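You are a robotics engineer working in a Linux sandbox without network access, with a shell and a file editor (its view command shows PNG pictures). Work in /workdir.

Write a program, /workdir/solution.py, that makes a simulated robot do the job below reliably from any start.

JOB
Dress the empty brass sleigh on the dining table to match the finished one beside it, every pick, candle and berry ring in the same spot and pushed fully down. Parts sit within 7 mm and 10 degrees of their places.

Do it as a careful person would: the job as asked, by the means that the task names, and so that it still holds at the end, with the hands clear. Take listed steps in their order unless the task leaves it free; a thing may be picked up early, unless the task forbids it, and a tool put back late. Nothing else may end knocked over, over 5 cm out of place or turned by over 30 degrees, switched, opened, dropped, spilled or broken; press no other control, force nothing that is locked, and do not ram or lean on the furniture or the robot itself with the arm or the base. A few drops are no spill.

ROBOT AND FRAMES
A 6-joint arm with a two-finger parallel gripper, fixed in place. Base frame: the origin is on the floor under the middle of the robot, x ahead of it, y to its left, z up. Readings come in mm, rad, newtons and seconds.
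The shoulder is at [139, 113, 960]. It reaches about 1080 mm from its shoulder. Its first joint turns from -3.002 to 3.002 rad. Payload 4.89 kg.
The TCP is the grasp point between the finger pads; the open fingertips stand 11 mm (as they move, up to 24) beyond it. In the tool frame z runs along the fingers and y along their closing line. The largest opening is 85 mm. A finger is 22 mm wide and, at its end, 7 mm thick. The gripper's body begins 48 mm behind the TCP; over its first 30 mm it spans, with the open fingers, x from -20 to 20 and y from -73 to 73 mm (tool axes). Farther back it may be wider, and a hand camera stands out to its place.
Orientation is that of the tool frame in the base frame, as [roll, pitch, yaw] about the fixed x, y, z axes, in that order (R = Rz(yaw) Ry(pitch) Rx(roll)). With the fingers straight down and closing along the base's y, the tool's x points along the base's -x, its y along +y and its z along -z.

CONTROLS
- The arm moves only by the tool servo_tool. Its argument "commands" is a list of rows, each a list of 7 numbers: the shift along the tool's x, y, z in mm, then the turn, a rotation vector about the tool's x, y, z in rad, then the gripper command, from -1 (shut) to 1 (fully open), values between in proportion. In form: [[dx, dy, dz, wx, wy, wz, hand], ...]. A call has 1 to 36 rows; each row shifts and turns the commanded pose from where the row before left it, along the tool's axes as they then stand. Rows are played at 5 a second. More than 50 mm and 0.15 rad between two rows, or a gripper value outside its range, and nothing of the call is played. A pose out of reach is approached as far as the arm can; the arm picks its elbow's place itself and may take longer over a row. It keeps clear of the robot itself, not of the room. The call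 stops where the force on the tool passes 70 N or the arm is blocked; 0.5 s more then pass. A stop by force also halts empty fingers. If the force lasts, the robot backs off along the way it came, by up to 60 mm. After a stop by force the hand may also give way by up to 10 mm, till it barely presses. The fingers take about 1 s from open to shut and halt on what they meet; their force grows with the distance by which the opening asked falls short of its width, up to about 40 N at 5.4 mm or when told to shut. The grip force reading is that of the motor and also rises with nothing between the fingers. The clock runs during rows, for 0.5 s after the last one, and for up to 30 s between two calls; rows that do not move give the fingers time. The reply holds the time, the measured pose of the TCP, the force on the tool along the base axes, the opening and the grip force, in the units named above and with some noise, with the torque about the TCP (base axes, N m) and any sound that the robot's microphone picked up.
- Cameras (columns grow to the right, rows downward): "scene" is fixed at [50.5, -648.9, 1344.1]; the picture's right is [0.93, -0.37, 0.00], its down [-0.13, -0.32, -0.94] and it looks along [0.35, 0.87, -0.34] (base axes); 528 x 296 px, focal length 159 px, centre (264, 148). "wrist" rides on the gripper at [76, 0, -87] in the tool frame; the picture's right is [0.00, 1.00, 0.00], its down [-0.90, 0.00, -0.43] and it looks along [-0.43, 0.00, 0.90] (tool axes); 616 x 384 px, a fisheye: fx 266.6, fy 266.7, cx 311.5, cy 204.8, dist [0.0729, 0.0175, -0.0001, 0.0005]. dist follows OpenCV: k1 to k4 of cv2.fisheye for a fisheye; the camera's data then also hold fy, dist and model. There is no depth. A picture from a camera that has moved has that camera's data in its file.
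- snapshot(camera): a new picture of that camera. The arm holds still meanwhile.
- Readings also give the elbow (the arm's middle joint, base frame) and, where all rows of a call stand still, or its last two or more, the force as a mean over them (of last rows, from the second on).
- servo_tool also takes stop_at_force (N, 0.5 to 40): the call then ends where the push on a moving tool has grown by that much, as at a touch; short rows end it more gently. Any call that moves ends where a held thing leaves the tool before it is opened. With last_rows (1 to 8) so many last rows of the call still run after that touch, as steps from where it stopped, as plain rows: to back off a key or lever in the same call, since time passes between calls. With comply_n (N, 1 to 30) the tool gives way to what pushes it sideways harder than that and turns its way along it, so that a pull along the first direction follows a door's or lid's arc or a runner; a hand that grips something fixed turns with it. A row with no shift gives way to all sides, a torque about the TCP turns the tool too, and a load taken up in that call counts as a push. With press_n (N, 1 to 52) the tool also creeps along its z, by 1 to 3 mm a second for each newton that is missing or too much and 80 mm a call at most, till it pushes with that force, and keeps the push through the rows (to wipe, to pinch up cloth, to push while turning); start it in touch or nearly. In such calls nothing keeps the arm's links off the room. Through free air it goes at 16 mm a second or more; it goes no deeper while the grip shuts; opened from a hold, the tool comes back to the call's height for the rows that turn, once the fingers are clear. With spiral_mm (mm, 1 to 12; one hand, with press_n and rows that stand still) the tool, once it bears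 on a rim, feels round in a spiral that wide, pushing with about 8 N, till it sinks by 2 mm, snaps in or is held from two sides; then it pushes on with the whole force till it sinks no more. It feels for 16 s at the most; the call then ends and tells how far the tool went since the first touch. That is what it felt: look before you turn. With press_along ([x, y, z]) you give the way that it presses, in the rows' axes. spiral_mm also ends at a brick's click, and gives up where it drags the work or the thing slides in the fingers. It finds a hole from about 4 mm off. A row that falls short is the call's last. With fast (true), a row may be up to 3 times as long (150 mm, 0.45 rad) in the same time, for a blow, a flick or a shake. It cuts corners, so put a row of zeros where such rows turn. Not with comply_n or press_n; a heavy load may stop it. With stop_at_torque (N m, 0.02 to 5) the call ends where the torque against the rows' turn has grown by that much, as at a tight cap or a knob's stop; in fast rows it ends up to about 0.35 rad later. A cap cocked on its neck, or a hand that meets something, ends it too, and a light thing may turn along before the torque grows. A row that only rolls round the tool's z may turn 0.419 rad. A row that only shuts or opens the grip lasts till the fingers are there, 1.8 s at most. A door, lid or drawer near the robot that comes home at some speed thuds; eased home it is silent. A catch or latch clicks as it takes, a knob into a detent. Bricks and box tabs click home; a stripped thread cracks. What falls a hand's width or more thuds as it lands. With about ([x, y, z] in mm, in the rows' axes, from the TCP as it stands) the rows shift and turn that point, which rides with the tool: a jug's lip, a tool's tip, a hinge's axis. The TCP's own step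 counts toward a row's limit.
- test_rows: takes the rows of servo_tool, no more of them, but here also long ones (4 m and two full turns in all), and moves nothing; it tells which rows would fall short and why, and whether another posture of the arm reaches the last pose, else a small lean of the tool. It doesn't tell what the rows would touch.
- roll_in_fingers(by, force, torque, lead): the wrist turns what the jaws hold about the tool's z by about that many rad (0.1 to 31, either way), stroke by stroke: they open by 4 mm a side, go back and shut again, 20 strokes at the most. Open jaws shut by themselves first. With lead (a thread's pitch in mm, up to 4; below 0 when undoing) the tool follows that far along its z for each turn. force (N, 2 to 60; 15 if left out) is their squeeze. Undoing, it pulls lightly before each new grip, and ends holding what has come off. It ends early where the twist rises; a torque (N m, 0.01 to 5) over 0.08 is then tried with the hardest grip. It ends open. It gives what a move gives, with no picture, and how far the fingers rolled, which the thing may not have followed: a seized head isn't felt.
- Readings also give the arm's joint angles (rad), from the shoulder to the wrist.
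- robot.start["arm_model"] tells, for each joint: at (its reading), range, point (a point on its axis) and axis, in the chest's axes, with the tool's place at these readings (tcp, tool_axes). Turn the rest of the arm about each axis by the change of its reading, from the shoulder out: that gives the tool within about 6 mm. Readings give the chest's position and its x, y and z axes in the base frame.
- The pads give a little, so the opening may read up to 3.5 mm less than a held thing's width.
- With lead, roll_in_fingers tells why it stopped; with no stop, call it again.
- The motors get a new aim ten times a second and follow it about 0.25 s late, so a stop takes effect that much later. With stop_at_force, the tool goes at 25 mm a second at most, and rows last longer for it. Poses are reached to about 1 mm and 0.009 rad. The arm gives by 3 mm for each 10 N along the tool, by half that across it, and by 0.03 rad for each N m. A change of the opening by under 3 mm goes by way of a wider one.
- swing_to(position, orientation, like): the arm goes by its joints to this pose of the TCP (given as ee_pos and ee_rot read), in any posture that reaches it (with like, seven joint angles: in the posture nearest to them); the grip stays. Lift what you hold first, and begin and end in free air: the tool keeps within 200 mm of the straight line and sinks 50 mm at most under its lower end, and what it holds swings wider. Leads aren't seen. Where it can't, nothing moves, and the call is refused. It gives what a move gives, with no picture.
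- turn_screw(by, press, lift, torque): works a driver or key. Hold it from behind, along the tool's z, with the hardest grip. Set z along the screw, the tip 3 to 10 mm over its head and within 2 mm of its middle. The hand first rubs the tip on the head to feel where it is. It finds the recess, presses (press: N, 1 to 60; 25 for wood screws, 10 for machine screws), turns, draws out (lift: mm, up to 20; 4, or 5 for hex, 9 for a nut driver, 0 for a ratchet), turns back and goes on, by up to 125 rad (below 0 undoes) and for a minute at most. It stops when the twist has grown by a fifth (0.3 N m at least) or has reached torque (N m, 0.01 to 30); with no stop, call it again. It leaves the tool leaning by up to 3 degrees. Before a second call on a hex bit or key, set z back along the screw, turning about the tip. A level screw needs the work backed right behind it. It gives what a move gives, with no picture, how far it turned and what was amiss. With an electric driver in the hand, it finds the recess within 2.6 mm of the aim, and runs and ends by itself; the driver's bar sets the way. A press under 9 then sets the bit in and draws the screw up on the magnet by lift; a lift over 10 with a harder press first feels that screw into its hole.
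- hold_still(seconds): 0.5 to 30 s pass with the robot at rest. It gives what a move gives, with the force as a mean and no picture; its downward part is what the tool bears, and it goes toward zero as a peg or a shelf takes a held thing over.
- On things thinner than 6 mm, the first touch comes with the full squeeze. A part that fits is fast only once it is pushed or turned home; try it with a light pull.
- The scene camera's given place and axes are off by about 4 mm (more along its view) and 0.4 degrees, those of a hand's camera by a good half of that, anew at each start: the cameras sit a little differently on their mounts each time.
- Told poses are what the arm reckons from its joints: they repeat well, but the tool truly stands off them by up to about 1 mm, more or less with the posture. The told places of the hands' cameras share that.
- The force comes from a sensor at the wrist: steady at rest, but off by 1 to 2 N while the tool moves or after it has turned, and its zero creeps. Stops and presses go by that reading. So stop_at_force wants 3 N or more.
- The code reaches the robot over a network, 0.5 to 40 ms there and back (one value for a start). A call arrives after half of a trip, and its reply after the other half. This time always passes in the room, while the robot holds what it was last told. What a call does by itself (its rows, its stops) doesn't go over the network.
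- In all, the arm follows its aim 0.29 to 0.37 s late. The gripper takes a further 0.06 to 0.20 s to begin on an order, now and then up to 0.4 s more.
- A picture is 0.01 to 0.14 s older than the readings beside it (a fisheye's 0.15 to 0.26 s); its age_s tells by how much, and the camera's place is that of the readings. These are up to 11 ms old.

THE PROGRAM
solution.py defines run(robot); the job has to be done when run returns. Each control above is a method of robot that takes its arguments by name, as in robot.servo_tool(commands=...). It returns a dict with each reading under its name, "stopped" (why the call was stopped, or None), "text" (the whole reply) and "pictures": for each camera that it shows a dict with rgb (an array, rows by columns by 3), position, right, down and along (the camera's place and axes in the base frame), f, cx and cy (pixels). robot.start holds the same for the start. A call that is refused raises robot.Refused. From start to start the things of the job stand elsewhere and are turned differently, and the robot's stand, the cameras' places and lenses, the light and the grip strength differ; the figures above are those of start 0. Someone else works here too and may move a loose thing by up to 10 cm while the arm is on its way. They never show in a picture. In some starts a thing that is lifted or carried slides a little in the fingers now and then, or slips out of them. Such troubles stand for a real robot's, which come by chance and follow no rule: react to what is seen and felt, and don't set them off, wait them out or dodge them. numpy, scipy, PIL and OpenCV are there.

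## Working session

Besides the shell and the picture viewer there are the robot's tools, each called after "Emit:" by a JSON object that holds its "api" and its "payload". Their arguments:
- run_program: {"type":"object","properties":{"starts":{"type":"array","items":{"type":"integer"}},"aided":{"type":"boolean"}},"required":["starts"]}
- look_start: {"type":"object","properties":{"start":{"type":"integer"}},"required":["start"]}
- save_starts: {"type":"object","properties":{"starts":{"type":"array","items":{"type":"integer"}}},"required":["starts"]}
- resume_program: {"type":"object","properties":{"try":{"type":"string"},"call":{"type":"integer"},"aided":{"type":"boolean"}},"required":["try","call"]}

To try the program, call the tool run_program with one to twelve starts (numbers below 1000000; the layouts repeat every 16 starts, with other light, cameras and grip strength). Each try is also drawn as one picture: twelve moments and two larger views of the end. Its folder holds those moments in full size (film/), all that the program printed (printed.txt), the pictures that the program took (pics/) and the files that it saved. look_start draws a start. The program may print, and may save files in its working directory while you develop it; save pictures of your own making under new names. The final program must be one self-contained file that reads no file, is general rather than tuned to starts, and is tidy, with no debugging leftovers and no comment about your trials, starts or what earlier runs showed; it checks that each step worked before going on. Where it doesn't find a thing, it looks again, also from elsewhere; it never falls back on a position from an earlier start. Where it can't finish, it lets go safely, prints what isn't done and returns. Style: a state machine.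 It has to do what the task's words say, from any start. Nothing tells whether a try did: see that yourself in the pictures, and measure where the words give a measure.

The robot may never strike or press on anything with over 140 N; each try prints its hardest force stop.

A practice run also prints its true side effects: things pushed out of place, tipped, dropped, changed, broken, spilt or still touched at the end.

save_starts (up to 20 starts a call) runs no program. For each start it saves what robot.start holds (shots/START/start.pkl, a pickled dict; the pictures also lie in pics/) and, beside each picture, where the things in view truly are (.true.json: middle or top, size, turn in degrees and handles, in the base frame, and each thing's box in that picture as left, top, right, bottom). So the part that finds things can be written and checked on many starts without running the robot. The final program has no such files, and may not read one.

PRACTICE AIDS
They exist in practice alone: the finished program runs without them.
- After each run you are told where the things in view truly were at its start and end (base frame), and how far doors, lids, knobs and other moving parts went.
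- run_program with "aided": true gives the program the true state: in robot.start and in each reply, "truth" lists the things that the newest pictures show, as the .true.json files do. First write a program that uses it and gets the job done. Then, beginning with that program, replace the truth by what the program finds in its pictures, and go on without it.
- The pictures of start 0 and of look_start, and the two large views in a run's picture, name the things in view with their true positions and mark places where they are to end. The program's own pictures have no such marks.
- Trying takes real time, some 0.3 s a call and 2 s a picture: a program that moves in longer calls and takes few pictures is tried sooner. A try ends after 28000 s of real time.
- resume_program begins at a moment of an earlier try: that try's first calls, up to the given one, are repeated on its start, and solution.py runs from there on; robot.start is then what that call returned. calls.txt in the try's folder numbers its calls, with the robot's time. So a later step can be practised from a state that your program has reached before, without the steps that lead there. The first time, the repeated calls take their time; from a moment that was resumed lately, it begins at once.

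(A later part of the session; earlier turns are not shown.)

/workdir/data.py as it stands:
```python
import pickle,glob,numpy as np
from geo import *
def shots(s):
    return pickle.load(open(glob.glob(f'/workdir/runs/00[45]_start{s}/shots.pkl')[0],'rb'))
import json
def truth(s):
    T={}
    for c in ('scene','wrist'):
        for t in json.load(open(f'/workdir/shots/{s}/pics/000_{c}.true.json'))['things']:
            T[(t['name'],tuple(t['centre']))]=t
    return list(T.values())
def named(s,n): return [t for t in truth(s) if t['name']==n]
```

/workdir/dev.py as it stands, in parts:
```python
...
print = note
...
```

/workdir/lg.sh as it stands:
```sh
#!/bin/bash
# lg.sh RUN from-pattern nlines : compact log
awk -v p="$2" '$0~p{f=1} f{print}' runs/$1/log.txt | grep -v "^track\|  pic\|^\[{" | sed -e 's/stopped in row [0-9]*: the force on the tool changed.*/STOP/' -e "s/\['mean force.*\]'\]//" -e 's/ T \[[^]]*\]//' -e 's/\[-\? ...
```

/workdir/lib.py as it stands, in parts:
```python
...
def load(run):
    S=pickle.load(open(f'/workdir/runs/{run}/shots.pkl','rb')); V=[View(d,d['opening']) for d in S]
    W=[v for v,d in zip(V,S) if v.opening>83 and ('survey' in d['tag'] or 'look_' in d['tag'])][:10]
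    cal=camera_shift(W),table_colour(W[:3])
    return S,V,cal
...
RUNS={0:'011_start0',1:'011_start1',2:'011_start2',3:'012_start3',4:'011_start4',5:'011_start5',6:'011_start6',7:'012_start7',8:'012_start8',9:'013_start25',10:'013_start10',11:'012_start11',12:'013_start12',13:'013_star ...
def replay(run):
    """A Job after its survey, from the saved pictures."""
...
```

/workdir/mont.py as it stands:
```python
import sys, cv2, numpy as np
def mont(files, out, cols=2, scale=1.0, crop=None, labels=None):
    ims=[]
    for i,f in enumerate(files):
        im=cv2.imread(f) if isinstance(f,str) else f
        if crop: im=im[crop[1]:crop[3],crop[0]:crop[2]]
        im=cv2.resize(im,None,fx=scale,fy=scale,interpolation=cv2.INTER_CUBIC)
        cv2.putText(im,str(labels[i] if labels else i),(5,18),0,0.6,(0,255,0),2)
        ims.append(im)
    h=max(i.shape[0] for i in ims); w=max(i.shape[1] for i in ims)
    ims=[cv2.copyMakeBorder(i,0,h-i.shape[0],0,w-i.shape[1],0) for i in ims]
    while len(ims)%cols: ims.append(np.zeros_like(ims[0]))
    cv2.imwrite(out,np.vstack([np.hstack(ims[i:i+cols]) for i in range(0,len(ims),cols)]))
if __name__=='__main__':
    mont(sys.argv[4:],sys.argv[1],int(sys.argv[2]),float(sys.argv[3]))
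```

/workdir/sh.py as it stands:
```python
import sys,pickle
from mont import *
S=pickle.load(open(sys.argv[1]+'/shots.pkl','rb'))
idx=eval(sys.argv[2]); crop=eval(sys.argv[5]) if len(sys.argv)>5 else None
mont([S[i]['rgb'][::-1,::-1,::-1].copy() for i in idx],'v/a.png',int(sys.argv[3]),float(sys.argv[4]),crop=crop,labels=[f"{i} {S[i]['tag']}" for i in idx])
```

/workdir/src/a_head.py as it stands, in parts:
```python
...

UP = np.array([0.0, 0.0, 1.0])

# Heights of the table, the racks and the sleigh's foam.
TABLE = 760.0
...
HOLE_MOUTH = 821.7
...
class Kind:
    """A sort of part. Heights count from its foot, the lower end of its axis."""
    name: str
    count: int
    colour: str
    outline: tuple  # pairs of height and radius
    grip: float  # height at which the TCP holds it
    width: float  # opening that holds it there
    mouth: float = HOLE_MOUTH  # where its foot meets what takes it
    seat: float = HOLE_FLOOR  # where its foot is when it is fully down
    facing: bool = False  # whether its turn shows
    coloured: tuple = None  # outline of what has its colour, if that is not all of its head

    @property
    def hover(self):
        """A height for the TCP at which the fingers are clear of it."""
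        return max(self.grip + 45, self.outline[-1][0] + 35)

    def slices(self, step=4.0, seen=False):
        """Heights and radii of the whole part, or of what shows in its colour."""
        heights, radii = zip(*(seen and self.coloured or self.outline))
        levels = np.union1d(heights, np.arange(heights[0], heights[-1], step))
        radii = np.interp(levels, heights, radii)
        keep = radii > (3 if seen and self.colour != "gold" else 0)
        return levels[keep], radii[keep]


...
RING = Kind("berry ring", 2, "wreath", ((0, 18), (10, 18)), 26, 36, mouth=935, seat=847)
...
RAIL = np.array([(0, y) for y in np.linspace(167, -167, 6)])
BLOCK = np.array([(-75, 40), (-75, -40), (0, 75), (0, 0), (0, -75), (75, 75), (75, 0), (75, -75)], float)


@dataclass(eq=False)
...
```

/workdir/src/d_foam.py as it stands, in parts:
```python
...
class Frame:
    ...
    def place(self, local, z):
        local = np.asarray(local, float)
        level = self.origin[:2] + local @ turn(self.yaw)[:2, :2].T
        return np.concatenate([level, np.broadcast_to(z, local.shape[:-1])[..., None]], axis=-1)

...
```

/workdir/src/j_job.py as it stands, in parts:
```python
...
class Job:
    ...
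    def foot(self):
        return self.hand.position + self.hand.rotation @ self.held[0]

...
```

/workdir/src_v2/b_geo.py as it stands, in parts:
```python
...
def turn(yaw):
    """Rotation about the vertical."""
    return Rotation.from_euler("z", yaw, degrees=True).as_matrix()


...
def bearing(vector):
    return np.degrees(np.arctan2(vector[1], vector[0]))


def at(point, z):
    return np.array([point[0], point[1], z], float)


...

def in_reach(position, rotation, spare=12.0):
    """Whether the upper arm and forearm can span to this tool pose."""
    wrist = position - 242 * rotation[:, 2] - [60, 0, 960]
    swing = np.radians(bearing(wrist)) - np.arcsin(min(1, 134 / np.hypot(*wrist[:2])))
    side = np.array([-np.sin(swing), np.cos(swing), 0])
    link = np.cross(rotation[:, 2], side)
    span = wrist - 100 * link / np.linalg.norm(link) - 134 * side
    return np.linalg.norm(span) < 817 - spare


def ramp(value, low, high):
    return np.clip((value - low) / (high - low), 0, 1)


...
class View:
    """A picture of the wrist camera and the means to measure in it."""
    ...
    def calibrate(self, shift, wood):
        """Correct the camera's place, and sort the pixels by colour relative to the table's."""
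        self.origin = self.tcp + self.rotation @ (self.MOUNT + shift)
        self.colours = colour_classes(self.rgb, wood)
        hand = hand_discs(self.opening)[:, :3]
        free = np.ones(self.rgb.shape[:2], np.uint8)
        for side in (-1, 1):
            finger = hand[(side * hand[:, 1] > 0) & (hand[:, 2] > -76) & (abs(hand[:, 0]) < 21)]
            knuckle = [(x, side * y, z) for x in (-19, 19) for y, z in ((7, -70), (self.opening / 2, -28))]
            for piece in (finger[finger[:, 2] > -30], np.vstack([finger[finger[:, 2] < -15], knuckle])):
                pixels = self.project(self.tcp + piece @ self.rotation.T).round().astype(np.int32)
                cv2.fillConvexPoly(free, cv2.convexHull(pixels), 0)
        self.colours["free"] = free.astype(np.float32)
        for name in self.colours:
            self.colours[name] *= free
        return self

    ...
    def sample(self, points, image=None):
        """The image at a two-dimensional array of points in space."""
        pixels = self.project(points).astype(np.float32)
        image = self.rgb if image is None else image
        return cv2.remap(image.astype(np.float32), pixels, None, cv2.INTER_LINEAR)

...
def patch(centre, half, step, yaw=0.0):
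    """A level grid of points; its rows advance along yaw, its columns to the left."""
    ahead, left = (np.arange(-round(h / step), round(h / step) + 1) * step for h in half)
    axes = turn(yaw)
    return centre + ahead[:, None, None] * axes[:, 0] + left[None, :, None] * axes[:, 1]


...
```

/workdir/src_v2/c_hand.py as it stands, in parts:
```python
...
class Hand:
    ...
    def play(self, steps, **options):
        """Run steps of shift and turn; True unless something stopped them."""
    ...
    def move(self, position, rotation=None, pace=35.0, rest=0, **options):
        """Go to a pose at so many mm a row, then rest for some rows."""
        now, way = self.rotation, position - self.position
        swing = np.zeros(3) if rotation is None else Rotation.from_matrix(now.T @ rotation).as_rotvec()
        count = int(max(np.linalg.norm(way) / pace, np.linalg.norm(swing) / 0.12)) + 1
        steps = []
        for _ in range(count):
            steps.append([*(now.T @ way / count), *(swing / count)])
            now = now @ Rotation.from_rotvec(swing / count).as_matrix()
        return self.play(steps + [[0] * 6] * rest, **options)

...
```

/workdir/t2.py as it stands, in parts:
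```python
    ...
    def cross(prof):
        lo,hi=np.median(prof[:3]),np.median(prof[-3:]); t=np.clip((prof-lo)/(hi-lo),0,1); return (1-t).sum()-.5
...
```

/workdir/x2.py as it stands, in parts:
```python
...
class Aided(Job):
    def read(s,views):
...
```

```bash
cd /workdir && for r in 017_start22 017_start21 017_start20; do echo $r; grep -A12 "^sight poinsettia" runs/$r/log.txt | grep -v "pic\|^track" | sed -e "s/\['mean force.*\]'\]//" | cut -c1-190 | grep -v "^align\|^approach" | head -22; done
```

```text
017_start22
sight poinsettia 0.6 [690.68, -18.99, 765.3] [689.68, -18.49, 765.3]
  # 451 take<grasp t 730.8 [690.1, -18.2, 878.4] [3.138, 0.525, -1.996] F [-0.2, 0.3, 0.2] T [-0.07, 0.0, 0.0] w 61.2 0.1  
  # 452 take<grasp t 733.6 [690.3, -18.2, 832.8] [3.138, 0.525, -1.996] F [0.2, -0.2, -0.2] T [0.03, 0.01, 0.02] w 61.2 0.1  
  # 454 grip<take t 735.6 [690.2, -18.3, 833.0] [3.138, 0.525, -1.996] F [0.0, 0.0, -0.1] T [0.01, 0.01, 0.0] w 44.9 35.1  
  # 455 grasp t 737.3 [689.8, -18.4, 864.3] [3.138, 0.525, -1.996] F [0.4, 0.2, -0.5] T [0.02, 0.03, 0.01] w 44.9 35.0  
  # 456 travel<carry t 738.6 [690.3, -18.6, 967.4] [3.138, 0.525, -1.996] F [0.2, 0.1, -0.5] T [0.02, 0.02, 0.0] w 43.9 32.6  
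  # 457 travel<carry t 741.1 [785.2, -311.4, 965.4] [3.138, 0.52, -2.103] F [0.3, 0.6, -0.3] T [-0.05, 0.04, -0.02] w 43.9 32.9  
  # 458 travel<carry t 744.4 [784.6, -310.9, 914.7] [3.136, 0.529, -2.105] F [0.2, -0.6, 0.0] T [0.06, 0.02, 0.05] w 43.9 32.8  
  # 460 align t 746.2 [784.6, -310.7, 901.0] [3.136, 0.529, -2.105] F [0.0, -0.2, -0.2] T [0.03, 0.0, 0.01] w 43.9 32.9  
--
sight poinsettia 0.61 [676.17, 58.53, 765.3] [676.17, 60.03, 765.3]
  # 482 take<grasp t 777.4 [675.7, 59.3, 877.9] [3.136, 0.527, -2.339] F [-0.1, 0.2, 0.0] T [-0.03, -0.01, -0.01] w 61.5 0.1  
  # 483 take<grasp t 780.1 [676.5, 60.2, 834.1] [3.136, 0.527, -2.339] F [-0.2, 0.0, 0.2] T [0.01, -0.02, 0.01] w 61.5 0.0  
  # 485 grip<take t 782.1 [676.4, 60.1, 834.4] [3.136, 0.525, -2.339] F [0.1, 0.0, 0.2] T [-0.01, 0.0, 0.01] w 44.9 34.9  
  # 486 grasp t 783.8 [676.4, 60.0, 865.9] [3.136, 0.525, -2.339] F [-0.2, 0.1, -0.1] T [-0.02, -0.03, -0.04] w 44.9 36.1  
  # 487 travel<carry t 785.1 [676.3, 60.2, 968.5] [3.138, 0.527, -2.339] F [0.2, -0.2, 0.1] T [0.02, 0.02, 0.01] w 44.9 35.3  
  # 488 travel<carry t 787.4 [773.1, -167.5, 967.7] [3.14, 0.52, -2.456] F [-0.3, 0.3, -0.1] T [-0.04, -0.04, -0.05] w 43.5 31.8  
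  # 489 travel<carry t 790.6 [773.5, -166.3, 916.4] [-3.14, 0.529, -2.454] F [0.5, -0.2, 0.2] T [0.02, 0.07, 0.04] w 43.5 32.4  
  # 491 align t 792.4 [774.5, -166.8, 901.4] [-3.14, 0.529, -2.454] F [0.0, -0.2, -0.3] T [0.04, -0.01, 0.03] w 43.5 32.2  
017_start21
sight poinsettia 0.55 [728.69, 110.03, 765.3] [729.19, 111.53, 765.3]
  # 404 take<grasp t 618.8 [728.2, 111.5, 877.1] [-3.138, 0.525, -2.262] F [0.0, 0.3, 0.0] T [0.0, 0.01, -0.01] w 61.2 0.2  
  # 405 take<grasp t 621.5 [729.0, 111.2, 834.3] [-3.138, 0.525, -2.262] F [0.2, 0.1, 0.3] T [-0.04, 0.04, 0.0] w 61.5 0.0  
  # 407 grip<take t 623.5 [728.9, 111.2, 834.4] [-3.138, 0.525, -2.262] F [-0.2, 0.1, 0.3] T [-0.02, 0.0, -0.01] w 44.7 36.4  
  # 408 grasp t 625.1 [729.0, 111.1, 866.1] [-3.138, 0.525, -2.262] F [-0.3, 0.2, -0.5] T [-0.01, -0.06, -0.04] w 44.7 36.4  
  # 409 travel<carry t 626.5 [728.9, 111.6, 965.2] [-3.138, 0.525, -2.262] F [0.0, -0.1, -0.2] T [0.0, 0.02, -0.01] w 44.7 36.5  
  # 410 travel<carry t 629.4 [825.3, -231.2, 965.8] [3.138, 0.522, -2.356] F [0.0, -0.3, -0.4] T [0.03, 0.0, 0.0] w 44.1 34.6  
  # 411 travel<carry t 632.4 [825.4, -231.0, 916.0] [3.138, 0.522, -2.356] F [0.0, -0.3, 0.6] T [0.01, 0.02, 0.03] w 44.1 34.2  
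  # 413 align t 634.2 [825.3, -230.2, 902.1] [3.138, 0.522, -2.356] F [0.0, -0.4, 0.2] T [0.03, 0.01, 0.01] w 44.1 34.8  
--
sight poinsettia 0.57 [735.46, 189.78, 765.3] [735.46, 191.28, 765.3]
  # 454 take<grasp t 687.1 [735.3, 191.5, 878.9] [3.136, 0.527, -2.615] F [-0.1, -0.2, -0.1] T [0.02, 0.0, 0.01] w 61.5 0.0  
  # 455 take<grasp t 690.0 [734.5, 191.4, 834.1] [3.136, 0.527, -2.615] F [0.4, 0.2, 0.0] T [-0.03, 0.04, -0.02] w 61.5 0.1  
  # 457 grip<take t 692.6 [734.5, 191.4, 834.3] [3.136, 0.527, -2.615] F [0.2, 0.0, 0.1] T [-0.02, 0.01, -0.01] w 44.7 36.3  
  # 458 grasp t 694.3 [734.3, 191.3, 865.7] [3.136, 0.527, -2.615] F [0.2, 0.0, -0.2] T [0.0, 0.03, -0.01] w 44.7 37.1  
  # 459 travel<carry t 695.6 [734.6, 191.5, 968.1] [3.136, 0.525, -2.615] F [0.1, 0.2, -0.6] T [-0.01, -0.02, -0.03] w 44.7 36.6  
  # 460 travel<carry t 698.1 [850.3, -88.0, 967.9] [3.138, 0.526, -2.7] F [0.1, -0.1, 0.1] T [-0.02, 0.03, 0.01] w 44.7 36.3  
  # 461 travel<carry t 701.4 [849.4, -88.0, 916.0] [3.14, 0.525, -2.707] F [0.3, 0.2, 0.0] T [-0.02, 0.02, 0.0] w 44.7 36.7  
  # 463 align t 703.1 [854.3, -88.6, 902.2] [3.14, 0.525, -2.707] F [-0.6, 0.1, -0.2] T [-0.02, -0.07, -0.01] w 44.7 36.5  
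017_start20
sight poinsettia 0.59 [637.73, 37.01, 765.3] [638.23, 37.51, 765.3]
  # 341 take<grasp t 540.7 [638.5, 38.1, 877.6] [-3.14, 0.522, -2.309] F [0.2, -0.2, -0.5] T [0.04, -0.01, 0.02] w 61.6 0.1  
  # 342 take<grasp t 543.4 [637.6, 37.2, 833.6] [3.141, 0.522, -2.309] F [-0.4, 0.3, 0.6] T [-0.06, 0.0, -0.02] w 61.6 0.0  
  # 344 grip<take t 545.3 [637.5, 37.2, 833.7] [3.141, 0.522, -2.309] F [-0.3, 0.3, 0.8] T [-0.07, -0.01, -0.05] w 44.8 30.8  
  # 345 grasp t 547.0 [637.7, 37.0, 865.6] [3.141, 0.522, -2.309] F [0.1, 0.9, -0.2] T [-0.1, 0.03, -0.04] w 44.8 30.3  
  # 346 travel<carry t 548.3 [637.3, 37.1, 965.6] [3.141, 0.522, -2.309] F [-0.6, 0.4, -0.6] T [0.0, -0.11, -0.07] w 44.8 30.9  
  # 347 travel<carry t 550.9 [727.2, -277.9, 965.8] [-3.141, 0.523, -2.201] F [-1.0, 0.1, -0.1] T [-0.01, -0.09, -0.07] w 44.8 30.3  
  # 348 travel<carry t 554.2 [728.2, -278.4, 915.1] [-3.14, 0.524, -2.192] F [0.6, -0.1, -0.1] T [0.02, 0.04, 0.03] w 44.8 30.5  
  # 350 align t 556.0 [729.0, -278.2, 901.6] [-3.14, 0.524, -2.192] F [-0.6, -0.1, 0.7] T [-0.04, -0.05, -0.01] w 44.8 30.5  
--
sight poinsettia 0.61 [648.17, 116.32, 765.3] [648.67, 117.32, 765.3]
  # 363 take<grasp t 577.0 [648.2, 116.8, 878.4] [3.141, 0.524, -2.66] F [0.4, 1.4, -0.2] T [-0.18, 0.06, -0.06] w 61.2 0.1  
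  # 364 take<grasp t 579.9 [648.8, 116.9, 833.2] [3.141, 0.524, -2.66] F [0.3, -0.3, 0.6] T [0.03, 0.09, 0.04] w 61.2 0.1  
  # 366 grip<take t 581.8 [648.7, 116.8, 833.3] [3.141, 0.524, -2.66] F [0.0, 0.3, 0.6] T [-0.05, 0.05, -0.01] w 44.8 30.8  
  # 367 grasp t 583.5 [649.0, 117.0, 865.6] [3.141, 0.524, -2.66] F [-0.3, -0.3, -0.9] T [0.06, -0.09, -0.02] w 44.8 30.2  
  # 368 travel<carry t 584.8 [649.2, 117.0, 966.9] [3.141, 0.524, -2.66] F [0.3, -0.3, 0.8] T [0.03, 0.13, -0.01] w 44.8 30.9  
  # 369 travel<carry t 587.0 [729.6, -135.0, 966.1] [3.138, 0.529, -2.553] F [-0.6, 0.2, -0.3] T [-0.02, -0.07, -0.03] w 44.8 30.9  
  # 370 travel<carry t 590.3 [729.8, -133.7, 914.6] [-3.141, 0.517, -2.543] F [0.0, -0.3, -0.5] T [0.03, -0.04, 0.02] w 44.8 30.8  
  # 372 align t 592.1 [732.1, -133.8, 900.7] [-3.141, 0.517, -2.543] F [0.4, -0.4, 0.6] T [0.02, 0.11, 0.04] w 44.8 30.3  
```

```bash
cd /workdir && python3 - <<'E'
from lib import *
for run,name in (('017_start25','candle cup'),('013_start15','snowy fir pick'),('013_start25','snowy fir pick')):
    S=pickle.load(open(f'runs/{run}/shots.pkl','rb'))
    print(run,len(S),[d['tag'] for d in S[-4:]])
    for d in S[-3:]:
        for t in d['truth']:
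            if t['name']==name: print(t)
s=pickle.load(open('shots/0/start.pkl','rb')); print(s.keys()); print(s['arm_model']); print(s['text'])
E
python3 sh.py runs/017_start25 "[-4,-3,-2,-1]" 2 1.2
```

```text
017_start25 16 ['dropped', 'look_from<dropped', 'look_from<dropped', 'look_from<dropped']
{'name': 'candle cup', 'centre': [662.0, -109.0, 790.0], 'size': [27.0, 27.0, 49.0], 'yaw': -87.0, 'tilt': 0, 'foot_top_z': [766.0, 815.0]}
{'name': 'candle cup', 'centre': [764.0, -356.0, 836.0], 'size': [27.0, 27.0, 49.0], 'yaw': 143.0, 'tilt': 93, 'foot_top_z': [817.0, 854.0]}
{'name': 'candle cup', 'centre': [662.0, -109.0, 790.0], 'size': [27.0, 27.0, 49.0], 'yaw': -87.0, 'tilt': 0, 'foot_top_z': [766.0, 815.0]}
{'name': 'candle cup', 'centre': [764.0, -356.0, 836.0], 'size': [27.0, 27.0, 49.0], 'yaw': 143.0, 'tilt': 93, 'foot_top_z': [817.0, 854.0]}
{'name': 'candle cup', 'centre': [662.0, -109.0, 790.0], 'size': [27.0, 27.0, 49.0], 'yaw': -87.0, 'tilt': 0, 'foot_top_z': [766.0, 815.0]}
{'name': 'candle cup', 'centre': [764.0, -356.0, 836.0], 'size': [27.0, 27.0, 49.0], 'yaw': 143.0, 'tilt': 93, 'foot_top_z': [817.0, 854.0]}
013_start15 59 ['dropped', 'look_from<dropped', 'look_from<dropped', 'look_from<dropped']
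{'name': 'snowy fir pick', 'centre': [857.0, 130.0, 842.0], 'size': [40.0, 40.0, 153.0], 'yaw': -89.0, 'tilt': 1, 'foot_top_z': [764.0, 919.0]}
{'name': 'snowy fir pick', 'centre': [772.0, -61.0, 780.0], 'size': [40.0, 40.0, 153.0], 'yaw': -88.0, 'tilt': 90, 'foot_top_z': [752.0, 808.0]}
{'name': 'snowy fir pick', 'centre': [857.0, 130.0, 842.0], 'size': [40.0, 40.0, 153.0], 'yaw': -89.0, 'tilt': 1, 'foot_top_z': [764.0, 919.0]}
{'name': 'snowy fir pick', 'centre': [772.0, -61.0, 780.0], 'size': [40.0, 40.0, 153.0], 'yaw': -88.0, 'tilt': 90, 'foot_top_z': [752.0, 808.0]}
{'name': 'snowy fir pick', 'centre': [857.0, 130.0, 842.0], 'size': [40.0, 40.0, 153.0], 'yaw': -89.0, 'tilt': 1, 'foot_top_z': [764.0, 919.0]}
{'name': 'snowy fir pick', 'centre': [772.0, -61.0, 780.0], 'size': [40.0, 40.0, 153.0], 'yaw': -88.0, 'tilt': 90, 'foot_top_z': [752.0, 808.0]}
013_start25 57 ['dropped', 'look_from<dropped', 'look_from<dropped', 'look_from<dropped']
{'name': 'snowy fir pick', 'centre': [801.0, 122.0, 842.0], 'size': [40.0, 40.0, 153.0], 'yaw': -85.0, 'tilt': 1, 'foot_top_z': [764.0, 919.0]}
{'name': 'snowy fir pick', 'centre': [862.0, -144.0, 780.0], 'size': [40.0, 40.0, 153.0], 'yaw': 51.0, 'tilt': 90, 'foot_top_z': [755.0, 805.0]}
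{'name': 'snowy fir pick', 'centre': [801.0, 122.0, 842.0], 'size': [40.0, 40.0, 153.0], 'yaw': -85.0, 'tilt': 1, 'foot_top_z': [764.0, 919.0]}
{'name': 'snowy fir pick', 'centre': [862.0, -144.0, 780.0], 'size': [40.0, 40.0, 153.0], 'yaw': 51.0, 'tilt': 90, 'foot_top_z': [755.0, 805.0]}
{'name': 'snowy fir pick', 'centre': [801.0, 122.0, 842.0], 'size': [40.0, 40.0, 153.0], 'yaw': -85.0, 'tilt': 1, 'foot_top_z': [764.0, 919.0]}
{'name': 'snowy fir pick', 'centre': [862.0, -144.0, 780.0], 'size': [40.0, 40.0, 153.0], 'yaw': 51.0, 'tilt': 90, 'foot_top_z': [755.0, 805.0]}
dict_keys(['stopped', 'text', 't', 'ee_pos', 'ee_rot', 'wrist_force', 'wrist_torque', 'opening', 'grip_force', 'joint angles', 'elbow', 'chest position', 'chest axes', 'pictures', 'arm_model'])
{'at': [-0.61191, 0.11676, 0.0, 1.54741, 1.66522, 1.57045, -0.61174], 'range': [[-2.96706, 2.96706], [-1.65806, 1.95477], [0.0, 0.0], [0.03491, 2.86234], [-1.15192, 4.76475], [-2.96706, 2.96706], [-3.05433, 3.05433]], 'point': [[60.0, 0.0, 0.0], [139.3, 113.0, 0.0], [139.3, 113.0, 0.0], [104.6, -22.7, 422.1], [424.0, -246.9, 385.5], [497.0, -142.9, 385.5], [578.9, -200.4, 285.6]], 'axis': [[0.0, 0.0, 1.0], [0.5744, 0.8186, 0.0], [0.0, 0.0, 0.0], [0.5744, 0.8186, 0.0], [-0.5744, -0.8186, 0.0], [-0.8186, 0.5744, -0.001], [0.001, -0.0004, -1.0]], 'slides': [False, False, False, False, False, False, False], 'tcp': [579.1, -200.5, 143.6], 'tool_axes': [[-1.0, 0.0002, -0.001], [0.0002, 1.0, -0.0004], [0.001, -0.0004, -1.0]]}
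t: 0.0
ee_pos: [578.9, -200.5, 1103.6]
ee_rot: [-3.142, 0.002, -3.142]
wrist_force: [0.0, 0.0, 0.0]
wrist_torque: [0.0, 0.0, 0.0]
opening: 85.1
grip_force: 0.1
joint angles: [-0.613, 0.117, 0.0, 1.548, 1.665, 1.571, -0.611]
elbow: [105.1, -23.0, 1382.1]
chest position: [-0.0, 0.0, 960.0]
chest axes: [[1.0, -0.0002, 0.0], [0.0002, 1.0, 0.0], [0.0, 0.0, 1.0]]
```

View /workdir/v/a.png

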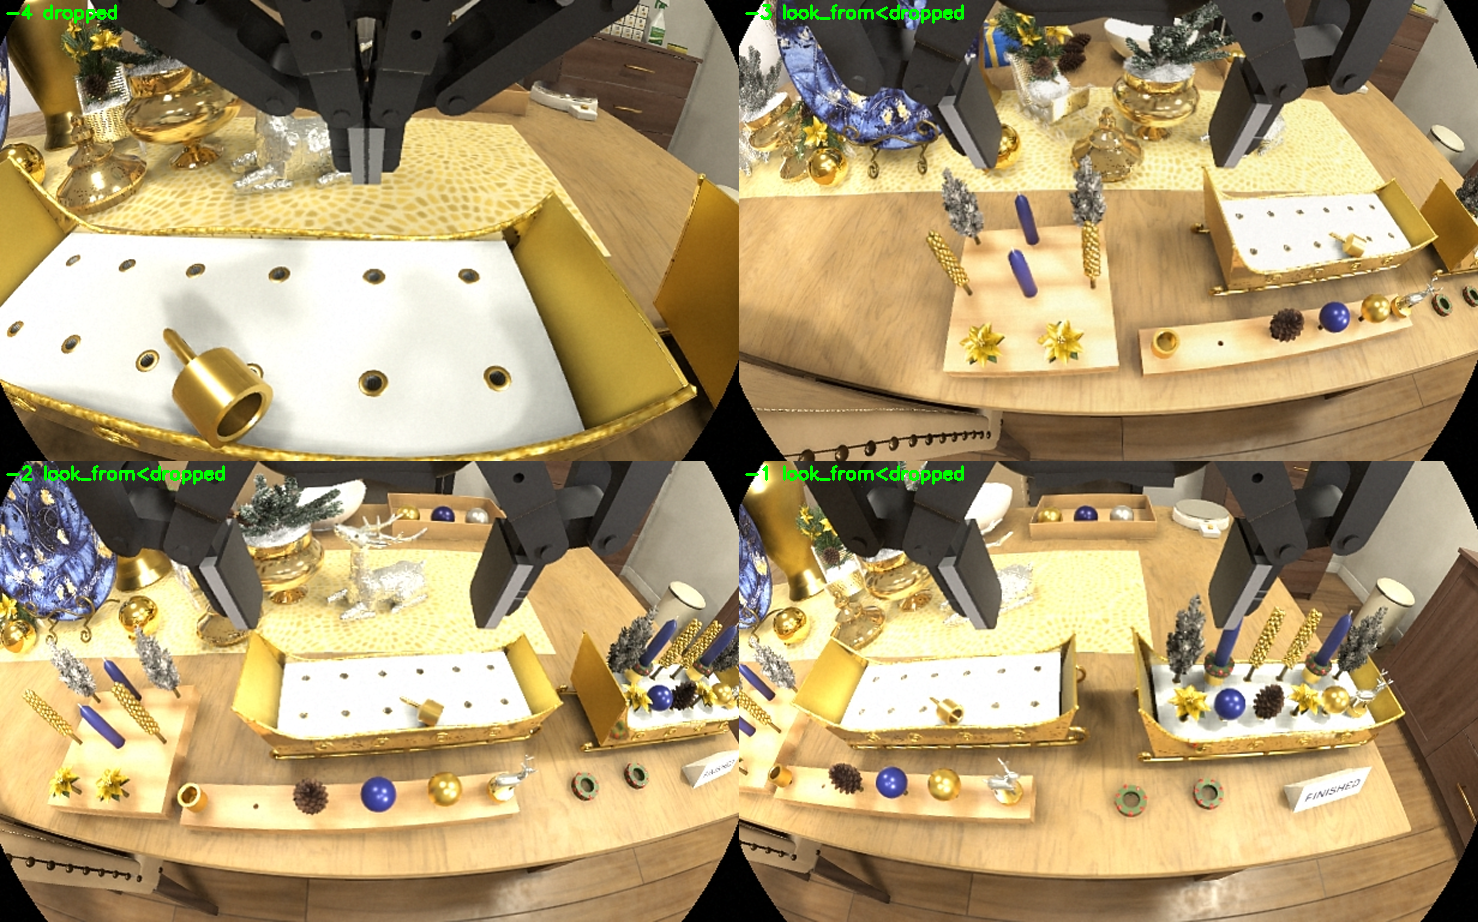

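```bash
cd /workdir && python3 - <<'E'
from lib import *
from collections import Counter
c=Counter(t['name'] for s in range(16) for t in truth(s)); print(c)
for s in range(16):
    j=replay(RUNS[s]); b,r=j.racks[0][0],j.racks[1][0]
    print(s,'sl',j.sleigh.origin[:2].round(),round(j.sleigh.yaw),'mod',j.model.origin[:2].round(),round(j.model.yaw),'blk',b.origin[:2].round(),round(b.yaw),'rail',r.origin[:2].round(),round(r.yaw),[p.foot[:2].round().tolist() for p in j.parts if p.kind is RING])
E
cat t28.py | head -30
```

```text
Counter({'poinsettia pick': 32, 'berry spike': 32, 'snowy fir pick': 32, 'short taper': 32, 'candle cup': 32, 'ball pick': 32, 'brass sleigh': 16, 'cone pick': 16, 'reindeer pick': 16, 'berry ring': 16})
0 sl [ 940. -309.] 1 mod [ 912. -731.] 5 blk [825.  43.] 8 rail [ 770. -277.] -8 [[780.0, -517.0], [748.0, -620.0]]
1 sl [ 782. -335.] -1 mod [ 790. -743.] -1 blk [725.  27.] 0 rail [ 656. -377.] -5 [[621.0, -628.0], [692.0, -659.0]]
2 sl [ 915. -198.] 8 mod [ 915. -640.] 0 blk [845. 137.] 14 rail [ 776. -186.] -5 [[797.0, -434.0], [780.0, -507.0]]
3 sl [ 885. -289.] 5 mod [ 885. -679.] -3 blk [799.  61.] -6 rail [ 731. -259.] -1 [[757.0, -593.0], [685.0, -493.0]]
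4 sl [ 756. -256.] -1 mod [ 792. -702.] 5 blk [718.  65.] -8 rail [ 652. -267.] 1 [[672.0, -511.0], [597.0, -497.0]]
5 sl [ 853. -214.] -12 mod [ 867. -640.] 3 blk [806. 142.] -5 rail [ 715. -247.] 1 [[737.0, -492.0], [730.0, -568.0]]
6 sl [ 808. -287.] 5 mod [ 818. -737.] 4 blk [756.  33.] 11 rail [ 668. -294.] 6 [[708.0, -537.0], [665.0, -632.0]]
7 sl [ 857. -228.] 4 mod [ 895. -632.] 0 blk [819.  92.] -9 rail [ 703. -276.] 2 [[707.0, -506.0], [682.0, -628.0]]
8 sl [ 906. -218.] -3 mod [ 904. -642.] 1 blk [885. 109.] 0 rail [ 763. -201.] 0 [[750.0, -490.0], [791.0, -554.0]]
9 sl [ 800. -347.] 4 mod [ 788. -763.] 0 blk [733.  37.] 5 rail [ 672. -279.] 3 [[683.0, -581.0], [688.0, -674.0]]
10 sl [ 852. -340.] -8 mod [ 870. -748.] 12 blk [819.  21.] -8 rail [ 728. -291.] 0 [[717.0, -532.0], [714.0, -654.0]]
11 sl [ 838. -237.] -5 mod [ 862. -693.] 1 blk [785.  64.] 4 rail [ 712. -261.] 3 [[701.0, -616.0], [850.0, -464.0]]
12 sl [ 840. -236.] 6 mod [ 878. -644.] 3 blk [769.  90.] 1 rail [ 722. -250.] 0 [[758.0, -496.0], [735.0, -646.0]]
13 sl [ 829. -242.] 186 mod [ 785. -632.] -2 blk [744. 112.] 5 rail [ 687. -208.] 5 [[671.0, -444.0], [630.0, -500.0]]
14 sl [ 782. -299.] 2 mod [ 844. -755.] -1 blk [722.  17.] 3 rail [ 658. -329.] 1 [[614.0, -579.0], [678.0, -694.0]]
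15 sl [ 830. -250.] 1 mod [ 802. -654.] 0 blk [783.  54.] 1 rail [ 641. -161.] 0 [[675.0, -474.0], [692.0, -560.0]]
from lib import *
import sys,re,ast
n=0; sc=[]
for run in sys.argv[1:]:
    S,V,cal=load(run); pic=None
    for l in open(f'runs/{run}/log.txt'):
        if l.startswith('  pic'): pic=int(l.split()[1])
        m=re.match(r'align (.*) target (\[.*?\]) exp (\[.*?\]) seen (\[.*?\]|None)',l)
        if m and m[1] not in('taper','berry ring'):
            t,e,o=[np.array(ast.literal_eval(x)) for x in m.groups()[1:]]; v=V[pic]; v.origin=v.tcp+v.rotation@(v.MOUNT+cal[0]); n+=1
            for d in (0,-18,18):
                p=find_tip(v,e+d*turn(bearing(v.rotation[:,2]))[:,0],t)
                if d==0: sc.append(find_tip.score)
                if p is None or o.ndim==0 or apart(p,o)>0.7: print(run,pic,m[1],d,None if p is None or o.ndim==0 else np.round(p-o,1),round(float(find_tip.score),2))
print(n,np.percentile(sc,[0,2,10,50]))
```

```bash
cd /workdir && cat > t30.py <<'E'
from lib import *
ims=[]
for s in (9,0,4,15):
    S,V,cal=load(RUNS[s]); j=replay(RUNS[s])
    row=[]
    for i,z in ((0,760),(0,900),(1,900),(0,980),(1,980)):
        v=V[i]; P=patch(np.array([650,50,z]),(350,350),2)
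        im=v.sample(P)[::-1,::-1,::-1].astype(np.uint8).copy()
        for g in range(0,351,50): cv2.line(im,(g,0),(g,8),(0,255,0)); cv2.line(im,(0,g),(8,g),(0,255,0))
        cv2.putText(im,f'L{s} v{i} z{z}',(10,25),0,.5,(0,0,255),1)
        row.append(im)
    ims.append(np.hstack(row))
cv2.imwrite('v/a.png',np.vstack(ims))
E
python3 t30.py
```

```text
(no output)
```

View /workdir/v/a.png

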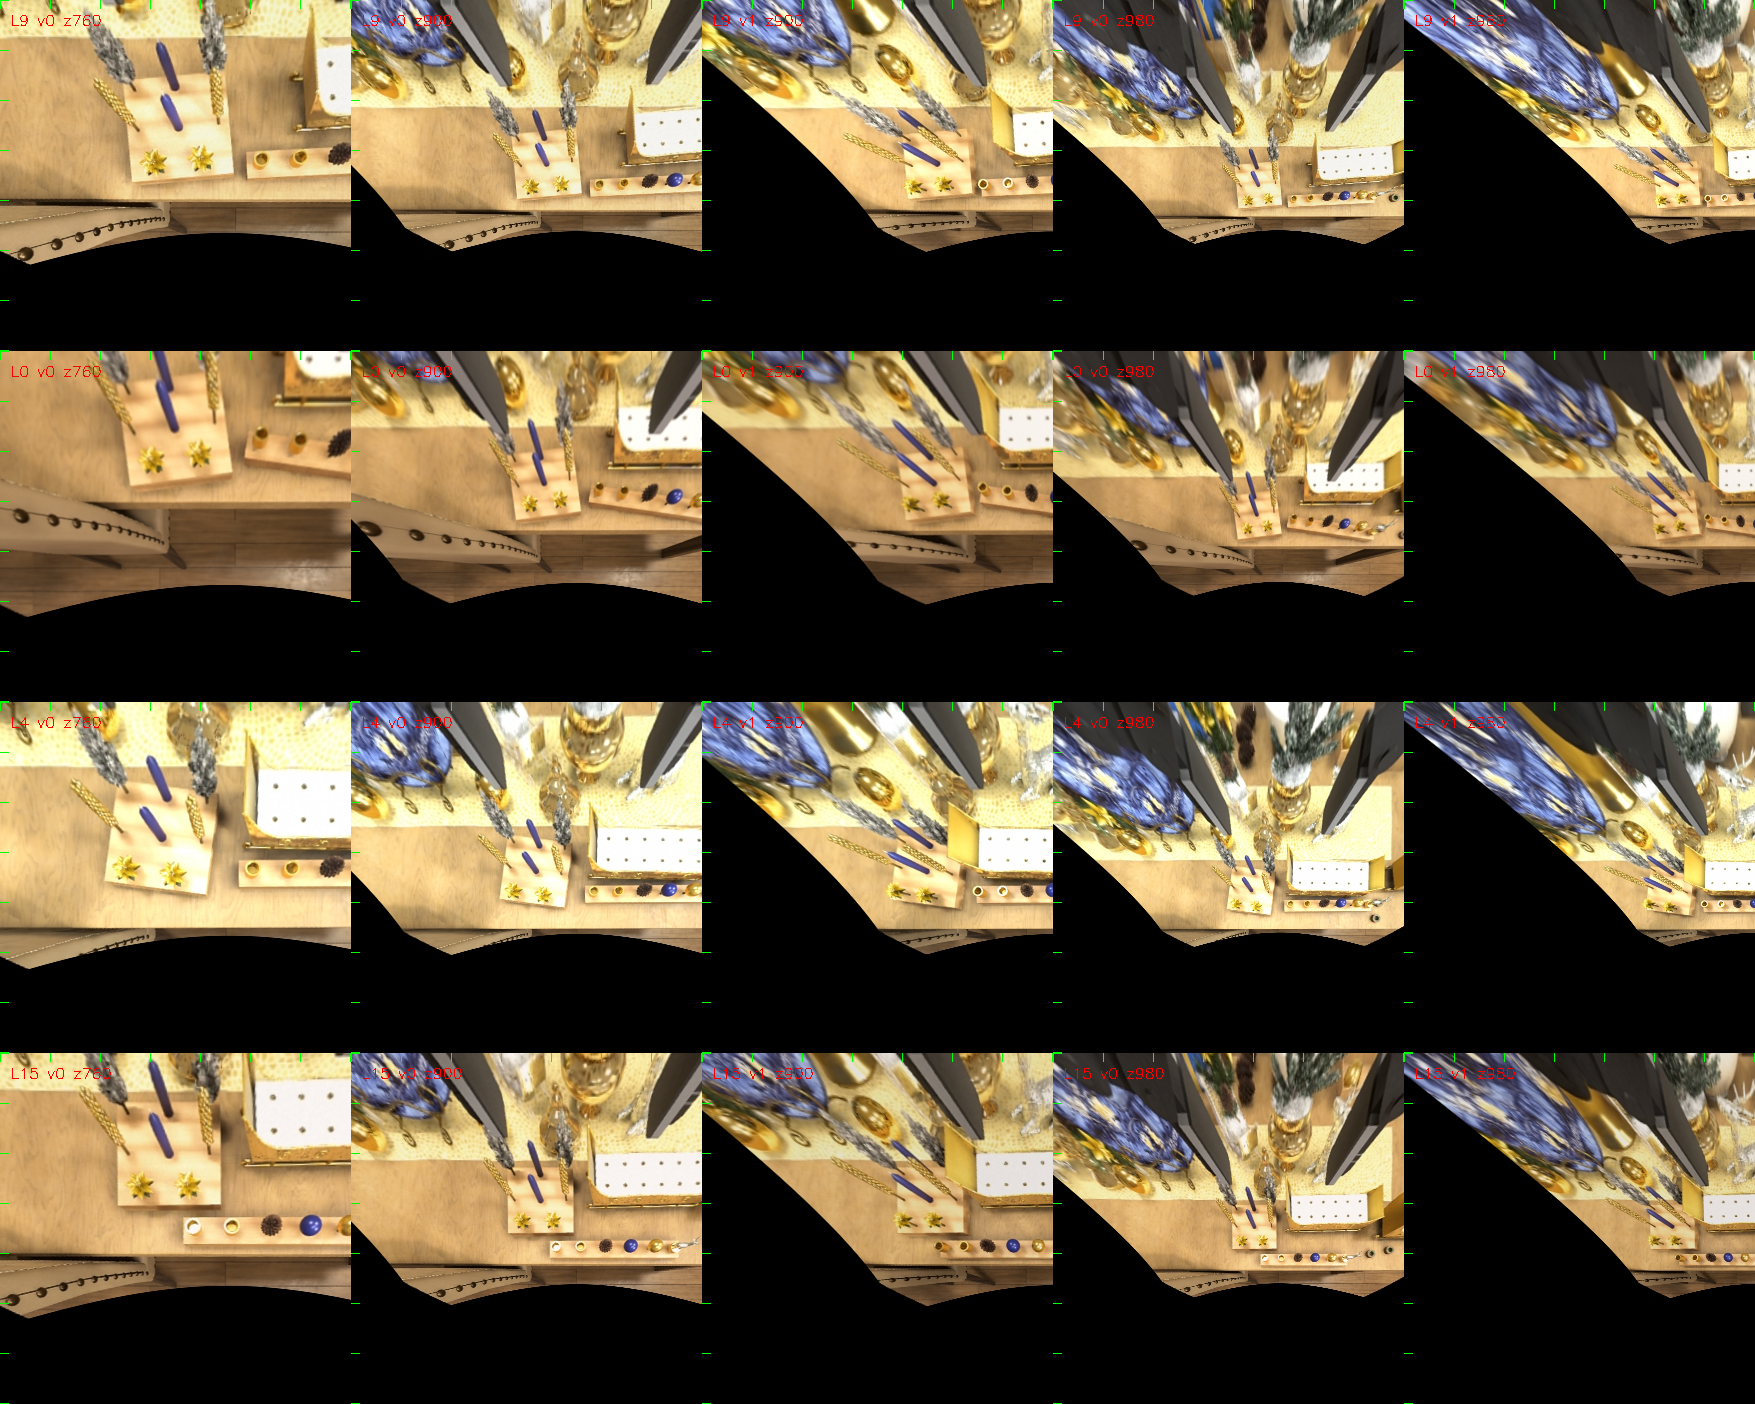

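```bash
cd /workdir && cp -r src src_v3 && python3 - <<'E'
import re
p='src/b_geo.py'; s=open(p).read()
a=s.index('def in_reach'); b=s.index('def ramp')
s=s[:a]+'''def posture(position, rotation):
    """For a tool pose: the wrist's middle, the forearm's end, and the angle of the last joint."""
    wrist = position - 242 * rotation[:, 2]
    out = wrist - SHOULDER
    swing = np.radians(bearing(out)) - np.arcsin(min(1, 134 / np.hypot(*out[:2])))
    side = np.array([-np.sin(swing), np.cos(swing), 0])
    link = np.cross(rotation[:, 2], side)
    return wrist, wrist - 100 * link / np.linalg.norm(link) - 134 * side, bearing(link @ rotation * (-1, 1, 0))


def in_reach(position, rotation, spare=12.0):
    _, forearm, roll = posture(position, rotation)
    return np.linalg.norm(forearm - SHOULDER) < 817 - spare and abs(roll) < 172 - spare / 2


def path(start, end, pace, turn_pace):
    """Poses from one to another, so many mm and rad apart, that keep the last joint within its range."""
    old, new = start[1][:, 2], end[1][:, 2]
    normal = np.cross(old, new)
    lean = normal * np.arctan2(np.linalg.norm(normal), old @ new) / (np.linalg.norm(normal) + 1e-12)
    roll = bearing(end[1][:, 0] @ Rotation.from_rotvec(lean).as_matrix() @ start[1])
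    roll += 360 * round((posture(*end)[2] - posture(*start)[2] - roll) / 360)
    way, swing = end[0] - start[0], np.hypot(np.linalg.norm(lean), np.radians(roll))
    return [(start[0] + share * way, Rotation.from_rotvec(share * lean).as_matrix() @ start[1] @ turn(share * roll))
            for share in np.linspace(0, 1, 2 + int(max(np.linalg.norm(way) / pace, swing / turn_pace)))]


'''+s[b:]
open(p,'w').write(s)

p='src/a_head.py'; s=open(p).read()
s=s.replace('''UP = np.array([0.0, 0.0, 1.0])
''','''UP = np.array([0.0, 0.0, 1.0])
SHOULDER = np.array([60.0, 0.0, 960.0])  # where the axes of the first two joints cross
''')
s=s.replace('''BLOCK = np.array([(-75, 40), (-75, -40), (0, 75), (0, 0), (0, -75), (75, 75), (75, 0), (75, -75)], float)
''','''BLOCK = np.array([(-75, 40), (-75, -40), (0, 75), (0, 0), (0, -75), (75, 75), (75, 0), (75, -75)], float)
RACK_HALVES = ((96, 96), (26, 188))  # half the length and width of the block and of the rail
''')
open(p,'w').write(s)

p='src/c_hand.py'; s=open(p).read()
a=s.index('        now, way = self.rotation'); b=s.index('        return self.play(steps + ')
s=s[:a]+'''        poses = path(self.pose, (position, self.rotation if rotation is None else rotation), pace, 0.12)
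        steps = [[*(now.T @ (there - here)), *Rotation.from_matrix(now.T @ then).as_rotvec()]
                 for (here, now), (there, then) in zip(poses, poses[1:])]
'''+s[b:]
s=s.replace('''    @property
    def opening(self):''','''    @property
    def pose(self):
        return self.position, self.rotation

    @property
    def opening(self):''')
open(p,'w').write(s)
E
cat > src/e_plan.py <<'E'
# ---------------------------------------------------------------- keeping clear
# Obstacles are upright blocks with rounded corners. What moves is a set of
# balls (x, y, z, radius) in the tool frame.

def block(middle, top, radius=0, half=(0, 0), yaw=0):
    return middle[0], middle[1], top, radius, *half, np.cos(np.radians(yaw)), np.sin(np.radians(yaw))


def part_blocks(kind, foot, axis=UP, spare=0):
    levels, radii = kind.slices()
    centres, lying = foot + levels[:, None] * axis, np.hypot(*axis[:2])
    shown = slice(radii.argmax() if lying < 0.1 and axis[2] > 0 else 0, None)
    return [block(centre, centre[2] + lying * r, r + spare) for centre, r in zip(centres[shown], radii[shown])]


def sleigh_blocks(frame):
    def rim(y):
        return 827 + (58 if y > 0 else 28) * max(0, (abs(y) - 90) / 88) ** 2

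    def wall(y):
        return 825 + (rim(np.sign(y) * 178) - 825) * (abs(y) - 148) / 30

    pieces = [(0, 0, HOLE_MOUTH - 1, (56, 178))] + [(x, 0, rim(0), (0, 90)) for x in (-56, 56)]
    for end in (-1, 1):
        pieces += [(x, end * y, rim(end * y), (0, 1)) for x in (-56, 56) for y in np.linspace(98, 178, 9)]
        pieces += [(0, end * y, wall(end * y), (52, 1)) for y in (154, 162, 170, 178)]
    return [block(frame.place((x, y), 0), top, 4, half, frame.yaw) for x, y, top, half in pieces]


def hand_balls(width):
    """The outside of the fingers, the palm and the camera at an opening."""
    y = width / 2
    z = np.sqrt(57.1 ** 2 - (y - 5.7) ** 2) - 77.5
    corners = np.array([(11, y, z + 45), (11, y + 7.5, z + 45), (11, y + 7.5, z + 37), (8, y + 13, z + 35),
                        (13.5, y + 31.5, z - 3), (19.5, y + 33, z - 12), (19.5, min(y + 40, 73), -75)])
    edge = np.concatenate([np.linspace(a, b, 2 + int(np.linalg.norm(b - a) / 9))
                           for a, b in zip(corners, corners[1:])])
    fingers = np.concatenate([edge * (sx, sy, 1) for sx in (-1, 0, 1) for sy in (-1, 1)])
    around = np.radians(np.arange(0, 360, 30))
    palm = [(rx * np.cos(a), ry * np.sin(a), depth) for a in around for rx, ry, depth in
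            ((21, 42, -65), (26, 42, -85), (34, 41, -100), (39, 39, -112), (40, 40, -135), (45, 45, -160), (55, 55, -210))]
    camera = View.MOUNT + np.array(list(product((-18, 0, 18), (-18, 0, 18), (-25, 12))))
    points = np.unique(np.concatenate([fingers, palm, camera]), axis=0)
    return np.c_[points, np.zeros(len(points))]


def part_balls(kind, foot, axis):
    levels, radii = kind.slices(12)
    return np.c_[foot + levels[:, None] * axis, radii]


def level_gaps(points, blocks):
    """The level distance of every point from every block; negative inside."""
    x, y, _, radius, half_x, half_y, cos, sin = blocks.T
    dx, dy = points[:, :1] - x, points[:, 1:2] - y
    u, v = abs(dx * cos + dy * sin) - half_x, abs(dy * cos - dx * sin) - half_y
    return np.hypot(np.maximum(u, 0), np.maximum(v, 0)) + np.minimum(np.maximum(u, v), 0) - radius


def near(blocks, point, within):
    return blocks[level_gaps(point[None], blocks)[0] < within]


def gaps(balls, pose, blocks):
    """Level and vertical gaps between every ball and every block."""
    points = pose[0] + balls[:, :3] @ pose[1].T
    return level_gaps(points, blocks) - balls[:, 3:], points[:, 2:] - balls[:, 3:] - blocks[:, 2]


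def clearance(balls, pose, blocks):
    level, vertical = gaps(balls, pose, blocks)
    outside = np.hypot(np.maximum(level, 0), np.maximum(vertical, 0))
    return np.min(outside + np.minimum(np.maximum(level, vertical), 0))


def safe_height(balls, start, end, blocks, margin):
    """The lowest TCP height for a level move between two poses."""
    height = TABLE
    for position, rotation in path(start, end, margin + 4, (margin + 4) / 120):
        level, vertical = gaps(balls, (at(position, 0), rotation), near(blocks, position, 260))
        height = max(height, margin - np.min(vertical[level < margin], initial=0))
    return height


def route(balls, start, end, blocks, cruise=TABLE):
    """Poses that lead over all blocks: out of a tight place, across, and into the next."""
    def drawn_back(pose, by):
        return pose[0] - by * turn(bearing(pose[0]))[:, 0], pose[1]

    floor = min(start[0][2], end[0][2])
    for out, into in sorted(product((0, 70, 140), repeat=2), key=sum):
        stops = [start, drawn_back(start, out), drawn_back(end, into), end]
        poses = []
        for a, b, margin, lowest, used in zip(stops, stops[1:], (5, 14, 5), (floor, cruise, floor), (out, True, into)):
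            if used:
                z = max(safe_height(balls, a, b, blocks, margin), floor, lowest)
                poses += [(at(a[0], z), a[1]), (at(b[0], z), b[1])]
        if all(in_reach(*pose, spare=4) for pose in poses):
            return poses + [end]
    return None


E
sed -i 's/hand_discs/hand_balls/' src/b_geo.py
grep -n "columns\|discs" src/*.py | cut -c1-150; ./lg.sh 017_start22 "^fetch" 14; grep -c . runs/017_start22/log.txt
```

```text
src/b_geo.py:144:    """A level grid of points; its rows advance along yaw, its columns to the left."""
src/f_parts.py:87:    rows, columns = linear_sum_assignment([[-sights[i, kind][0] for kind in kit] for i in range(len(places))])
src/f_parts.py:88:    return [(Part(kit[j], sights[i, kit[j]][1]), sights[i, kit[j]][0]) for i, j in zip(rows, columns)]
src/f_parts.py:138:def card_columns(views, model):
src/j_job.py:67:        columns = sleigh_columns(self.sleigh) + sleigh_columns(self.model) + self.card
src/j_job.py:69:            columns += part_columns(kind, self.model.place(HOLES[hole], kind.seat), spare=4)
src/j_job.py:71:            columns += [(*frame.place(slot, 0)[:2], 36, RACK_TOP) for slot in slots]
src/j_job.py:74:                columns += part_columns(part.kind, part.foot)
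src/j_job.py:75:        return np.array(columns)
src/j_job.py:88:        discs = hand_discs(hand.opening)
src/j_job.py:90:            discs = np.vstack([discs, part_discs(self.part.kind, *self.held)])
src/j_job.py:91:        columns = self.obstacles(self.part if self.held else None)
src/j_job.py:92:        poses = route(discs, (hand.position, hand.rotation), (position, rotation), columns, cruise)
src/j_job.py:119:        tcp, discs = foot + self.part.kind.grip * UP, hand_discs(width)
src/j_job.py:120:        columns = self.obstacles(self.part)
src/j_job.py:121:        columns = columns[(apart(columns, foot) > 1) & (apart(columns, foot) < 260)]
src/j_job.py:127:            rooms.append(min(clearance(discs, tcp, rotation, columns), 6) if usable else -np.inf)
src/j_job.py:156:        columns = self.obstacles(self.part)
src/j_job.py:157:        free = np.array([np.min(apart(columns, spot) - columns[:, 2]) for spot in spots])
src/j_job.py:220:        self.card = card_columns(wide[1:] + of_model, self.model)
fetch [709.5, -536.75, 760.0] 5 -25.0 5.58 [655.42, -629.4, 760.0] 0.0
  # 134 travel<rise t 216.7 [846.0, -354.7, 999.9] [0.522, -3.065] F [0.1, 0.1, -0.3] w 42.5 0.1  
  # 135 travel<rise t 218.7 [640.3, -355.3, 1000.4] [0.262, -3.14] F [0.5, -0.1, 0.1] w 42.5 0.1  
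  # 136 travel<rise t 220.4 [640.3, -354.0, 1100.1] [0.262, -3.138] F [-0.2, 0.3, -0.2] w 42.5 0.0  
  # 137 grip<rise t 222.2 [640.3, -354.0, 1100.0] [0.262, -3.14] F [0.0, 0.3, -0.1] w 85.3 0.0  
  # 138 grip<fetch t 224.1 [640.3, -354.0, 1100.0] [0.262, -3.14] F [0.2, 0.3, -0.2] w 50.3 0.0  
  # 139 travel<fetch t 226.0 [639.9, -354.9, 897.6] [0.262, -3.138] F [-0.5, -0.4, 0.1] w 50.3 0.1  
  # 140 travel<fetch t 227.9 [708.2, -537.3, 897.4] [0.091, 2.703] F [-0.7, -0.1, -0.2] w 50.3 0.0  
  # 141 travel<fetch t 232.8 [709.3, -535.9, 806.6] [0.084, 2.704] F [0.2, -0.5, 0.5] w 50.3 0.0  
  # 142 take<fetch t 233.6 [709.8, -537.0, 806.7] [0.084, 2.704] F [-0.2, -0.2, 0.3] w 50.3 0.1  
  # 143 take<fetch t 235.2 [709.8, -536.9, 796.7] [0.087, 2.704] F [-0.3, -0.3, 1.3] w 50.3 0.1 STOP
  # 144 grip<let_go t 236.5 [709.8, -536.8, 796.8] [0.087, 2.702] F [0.0, 0.3, 0.2] w 52.4 0.1  
  # 145 let_go<take t 238.2 [709.4, -536.7, 826.5] [0.087, 2.702] F [-0.3, -0.2, -0.3] w 52.4 0.1  
SEARCH
696
```

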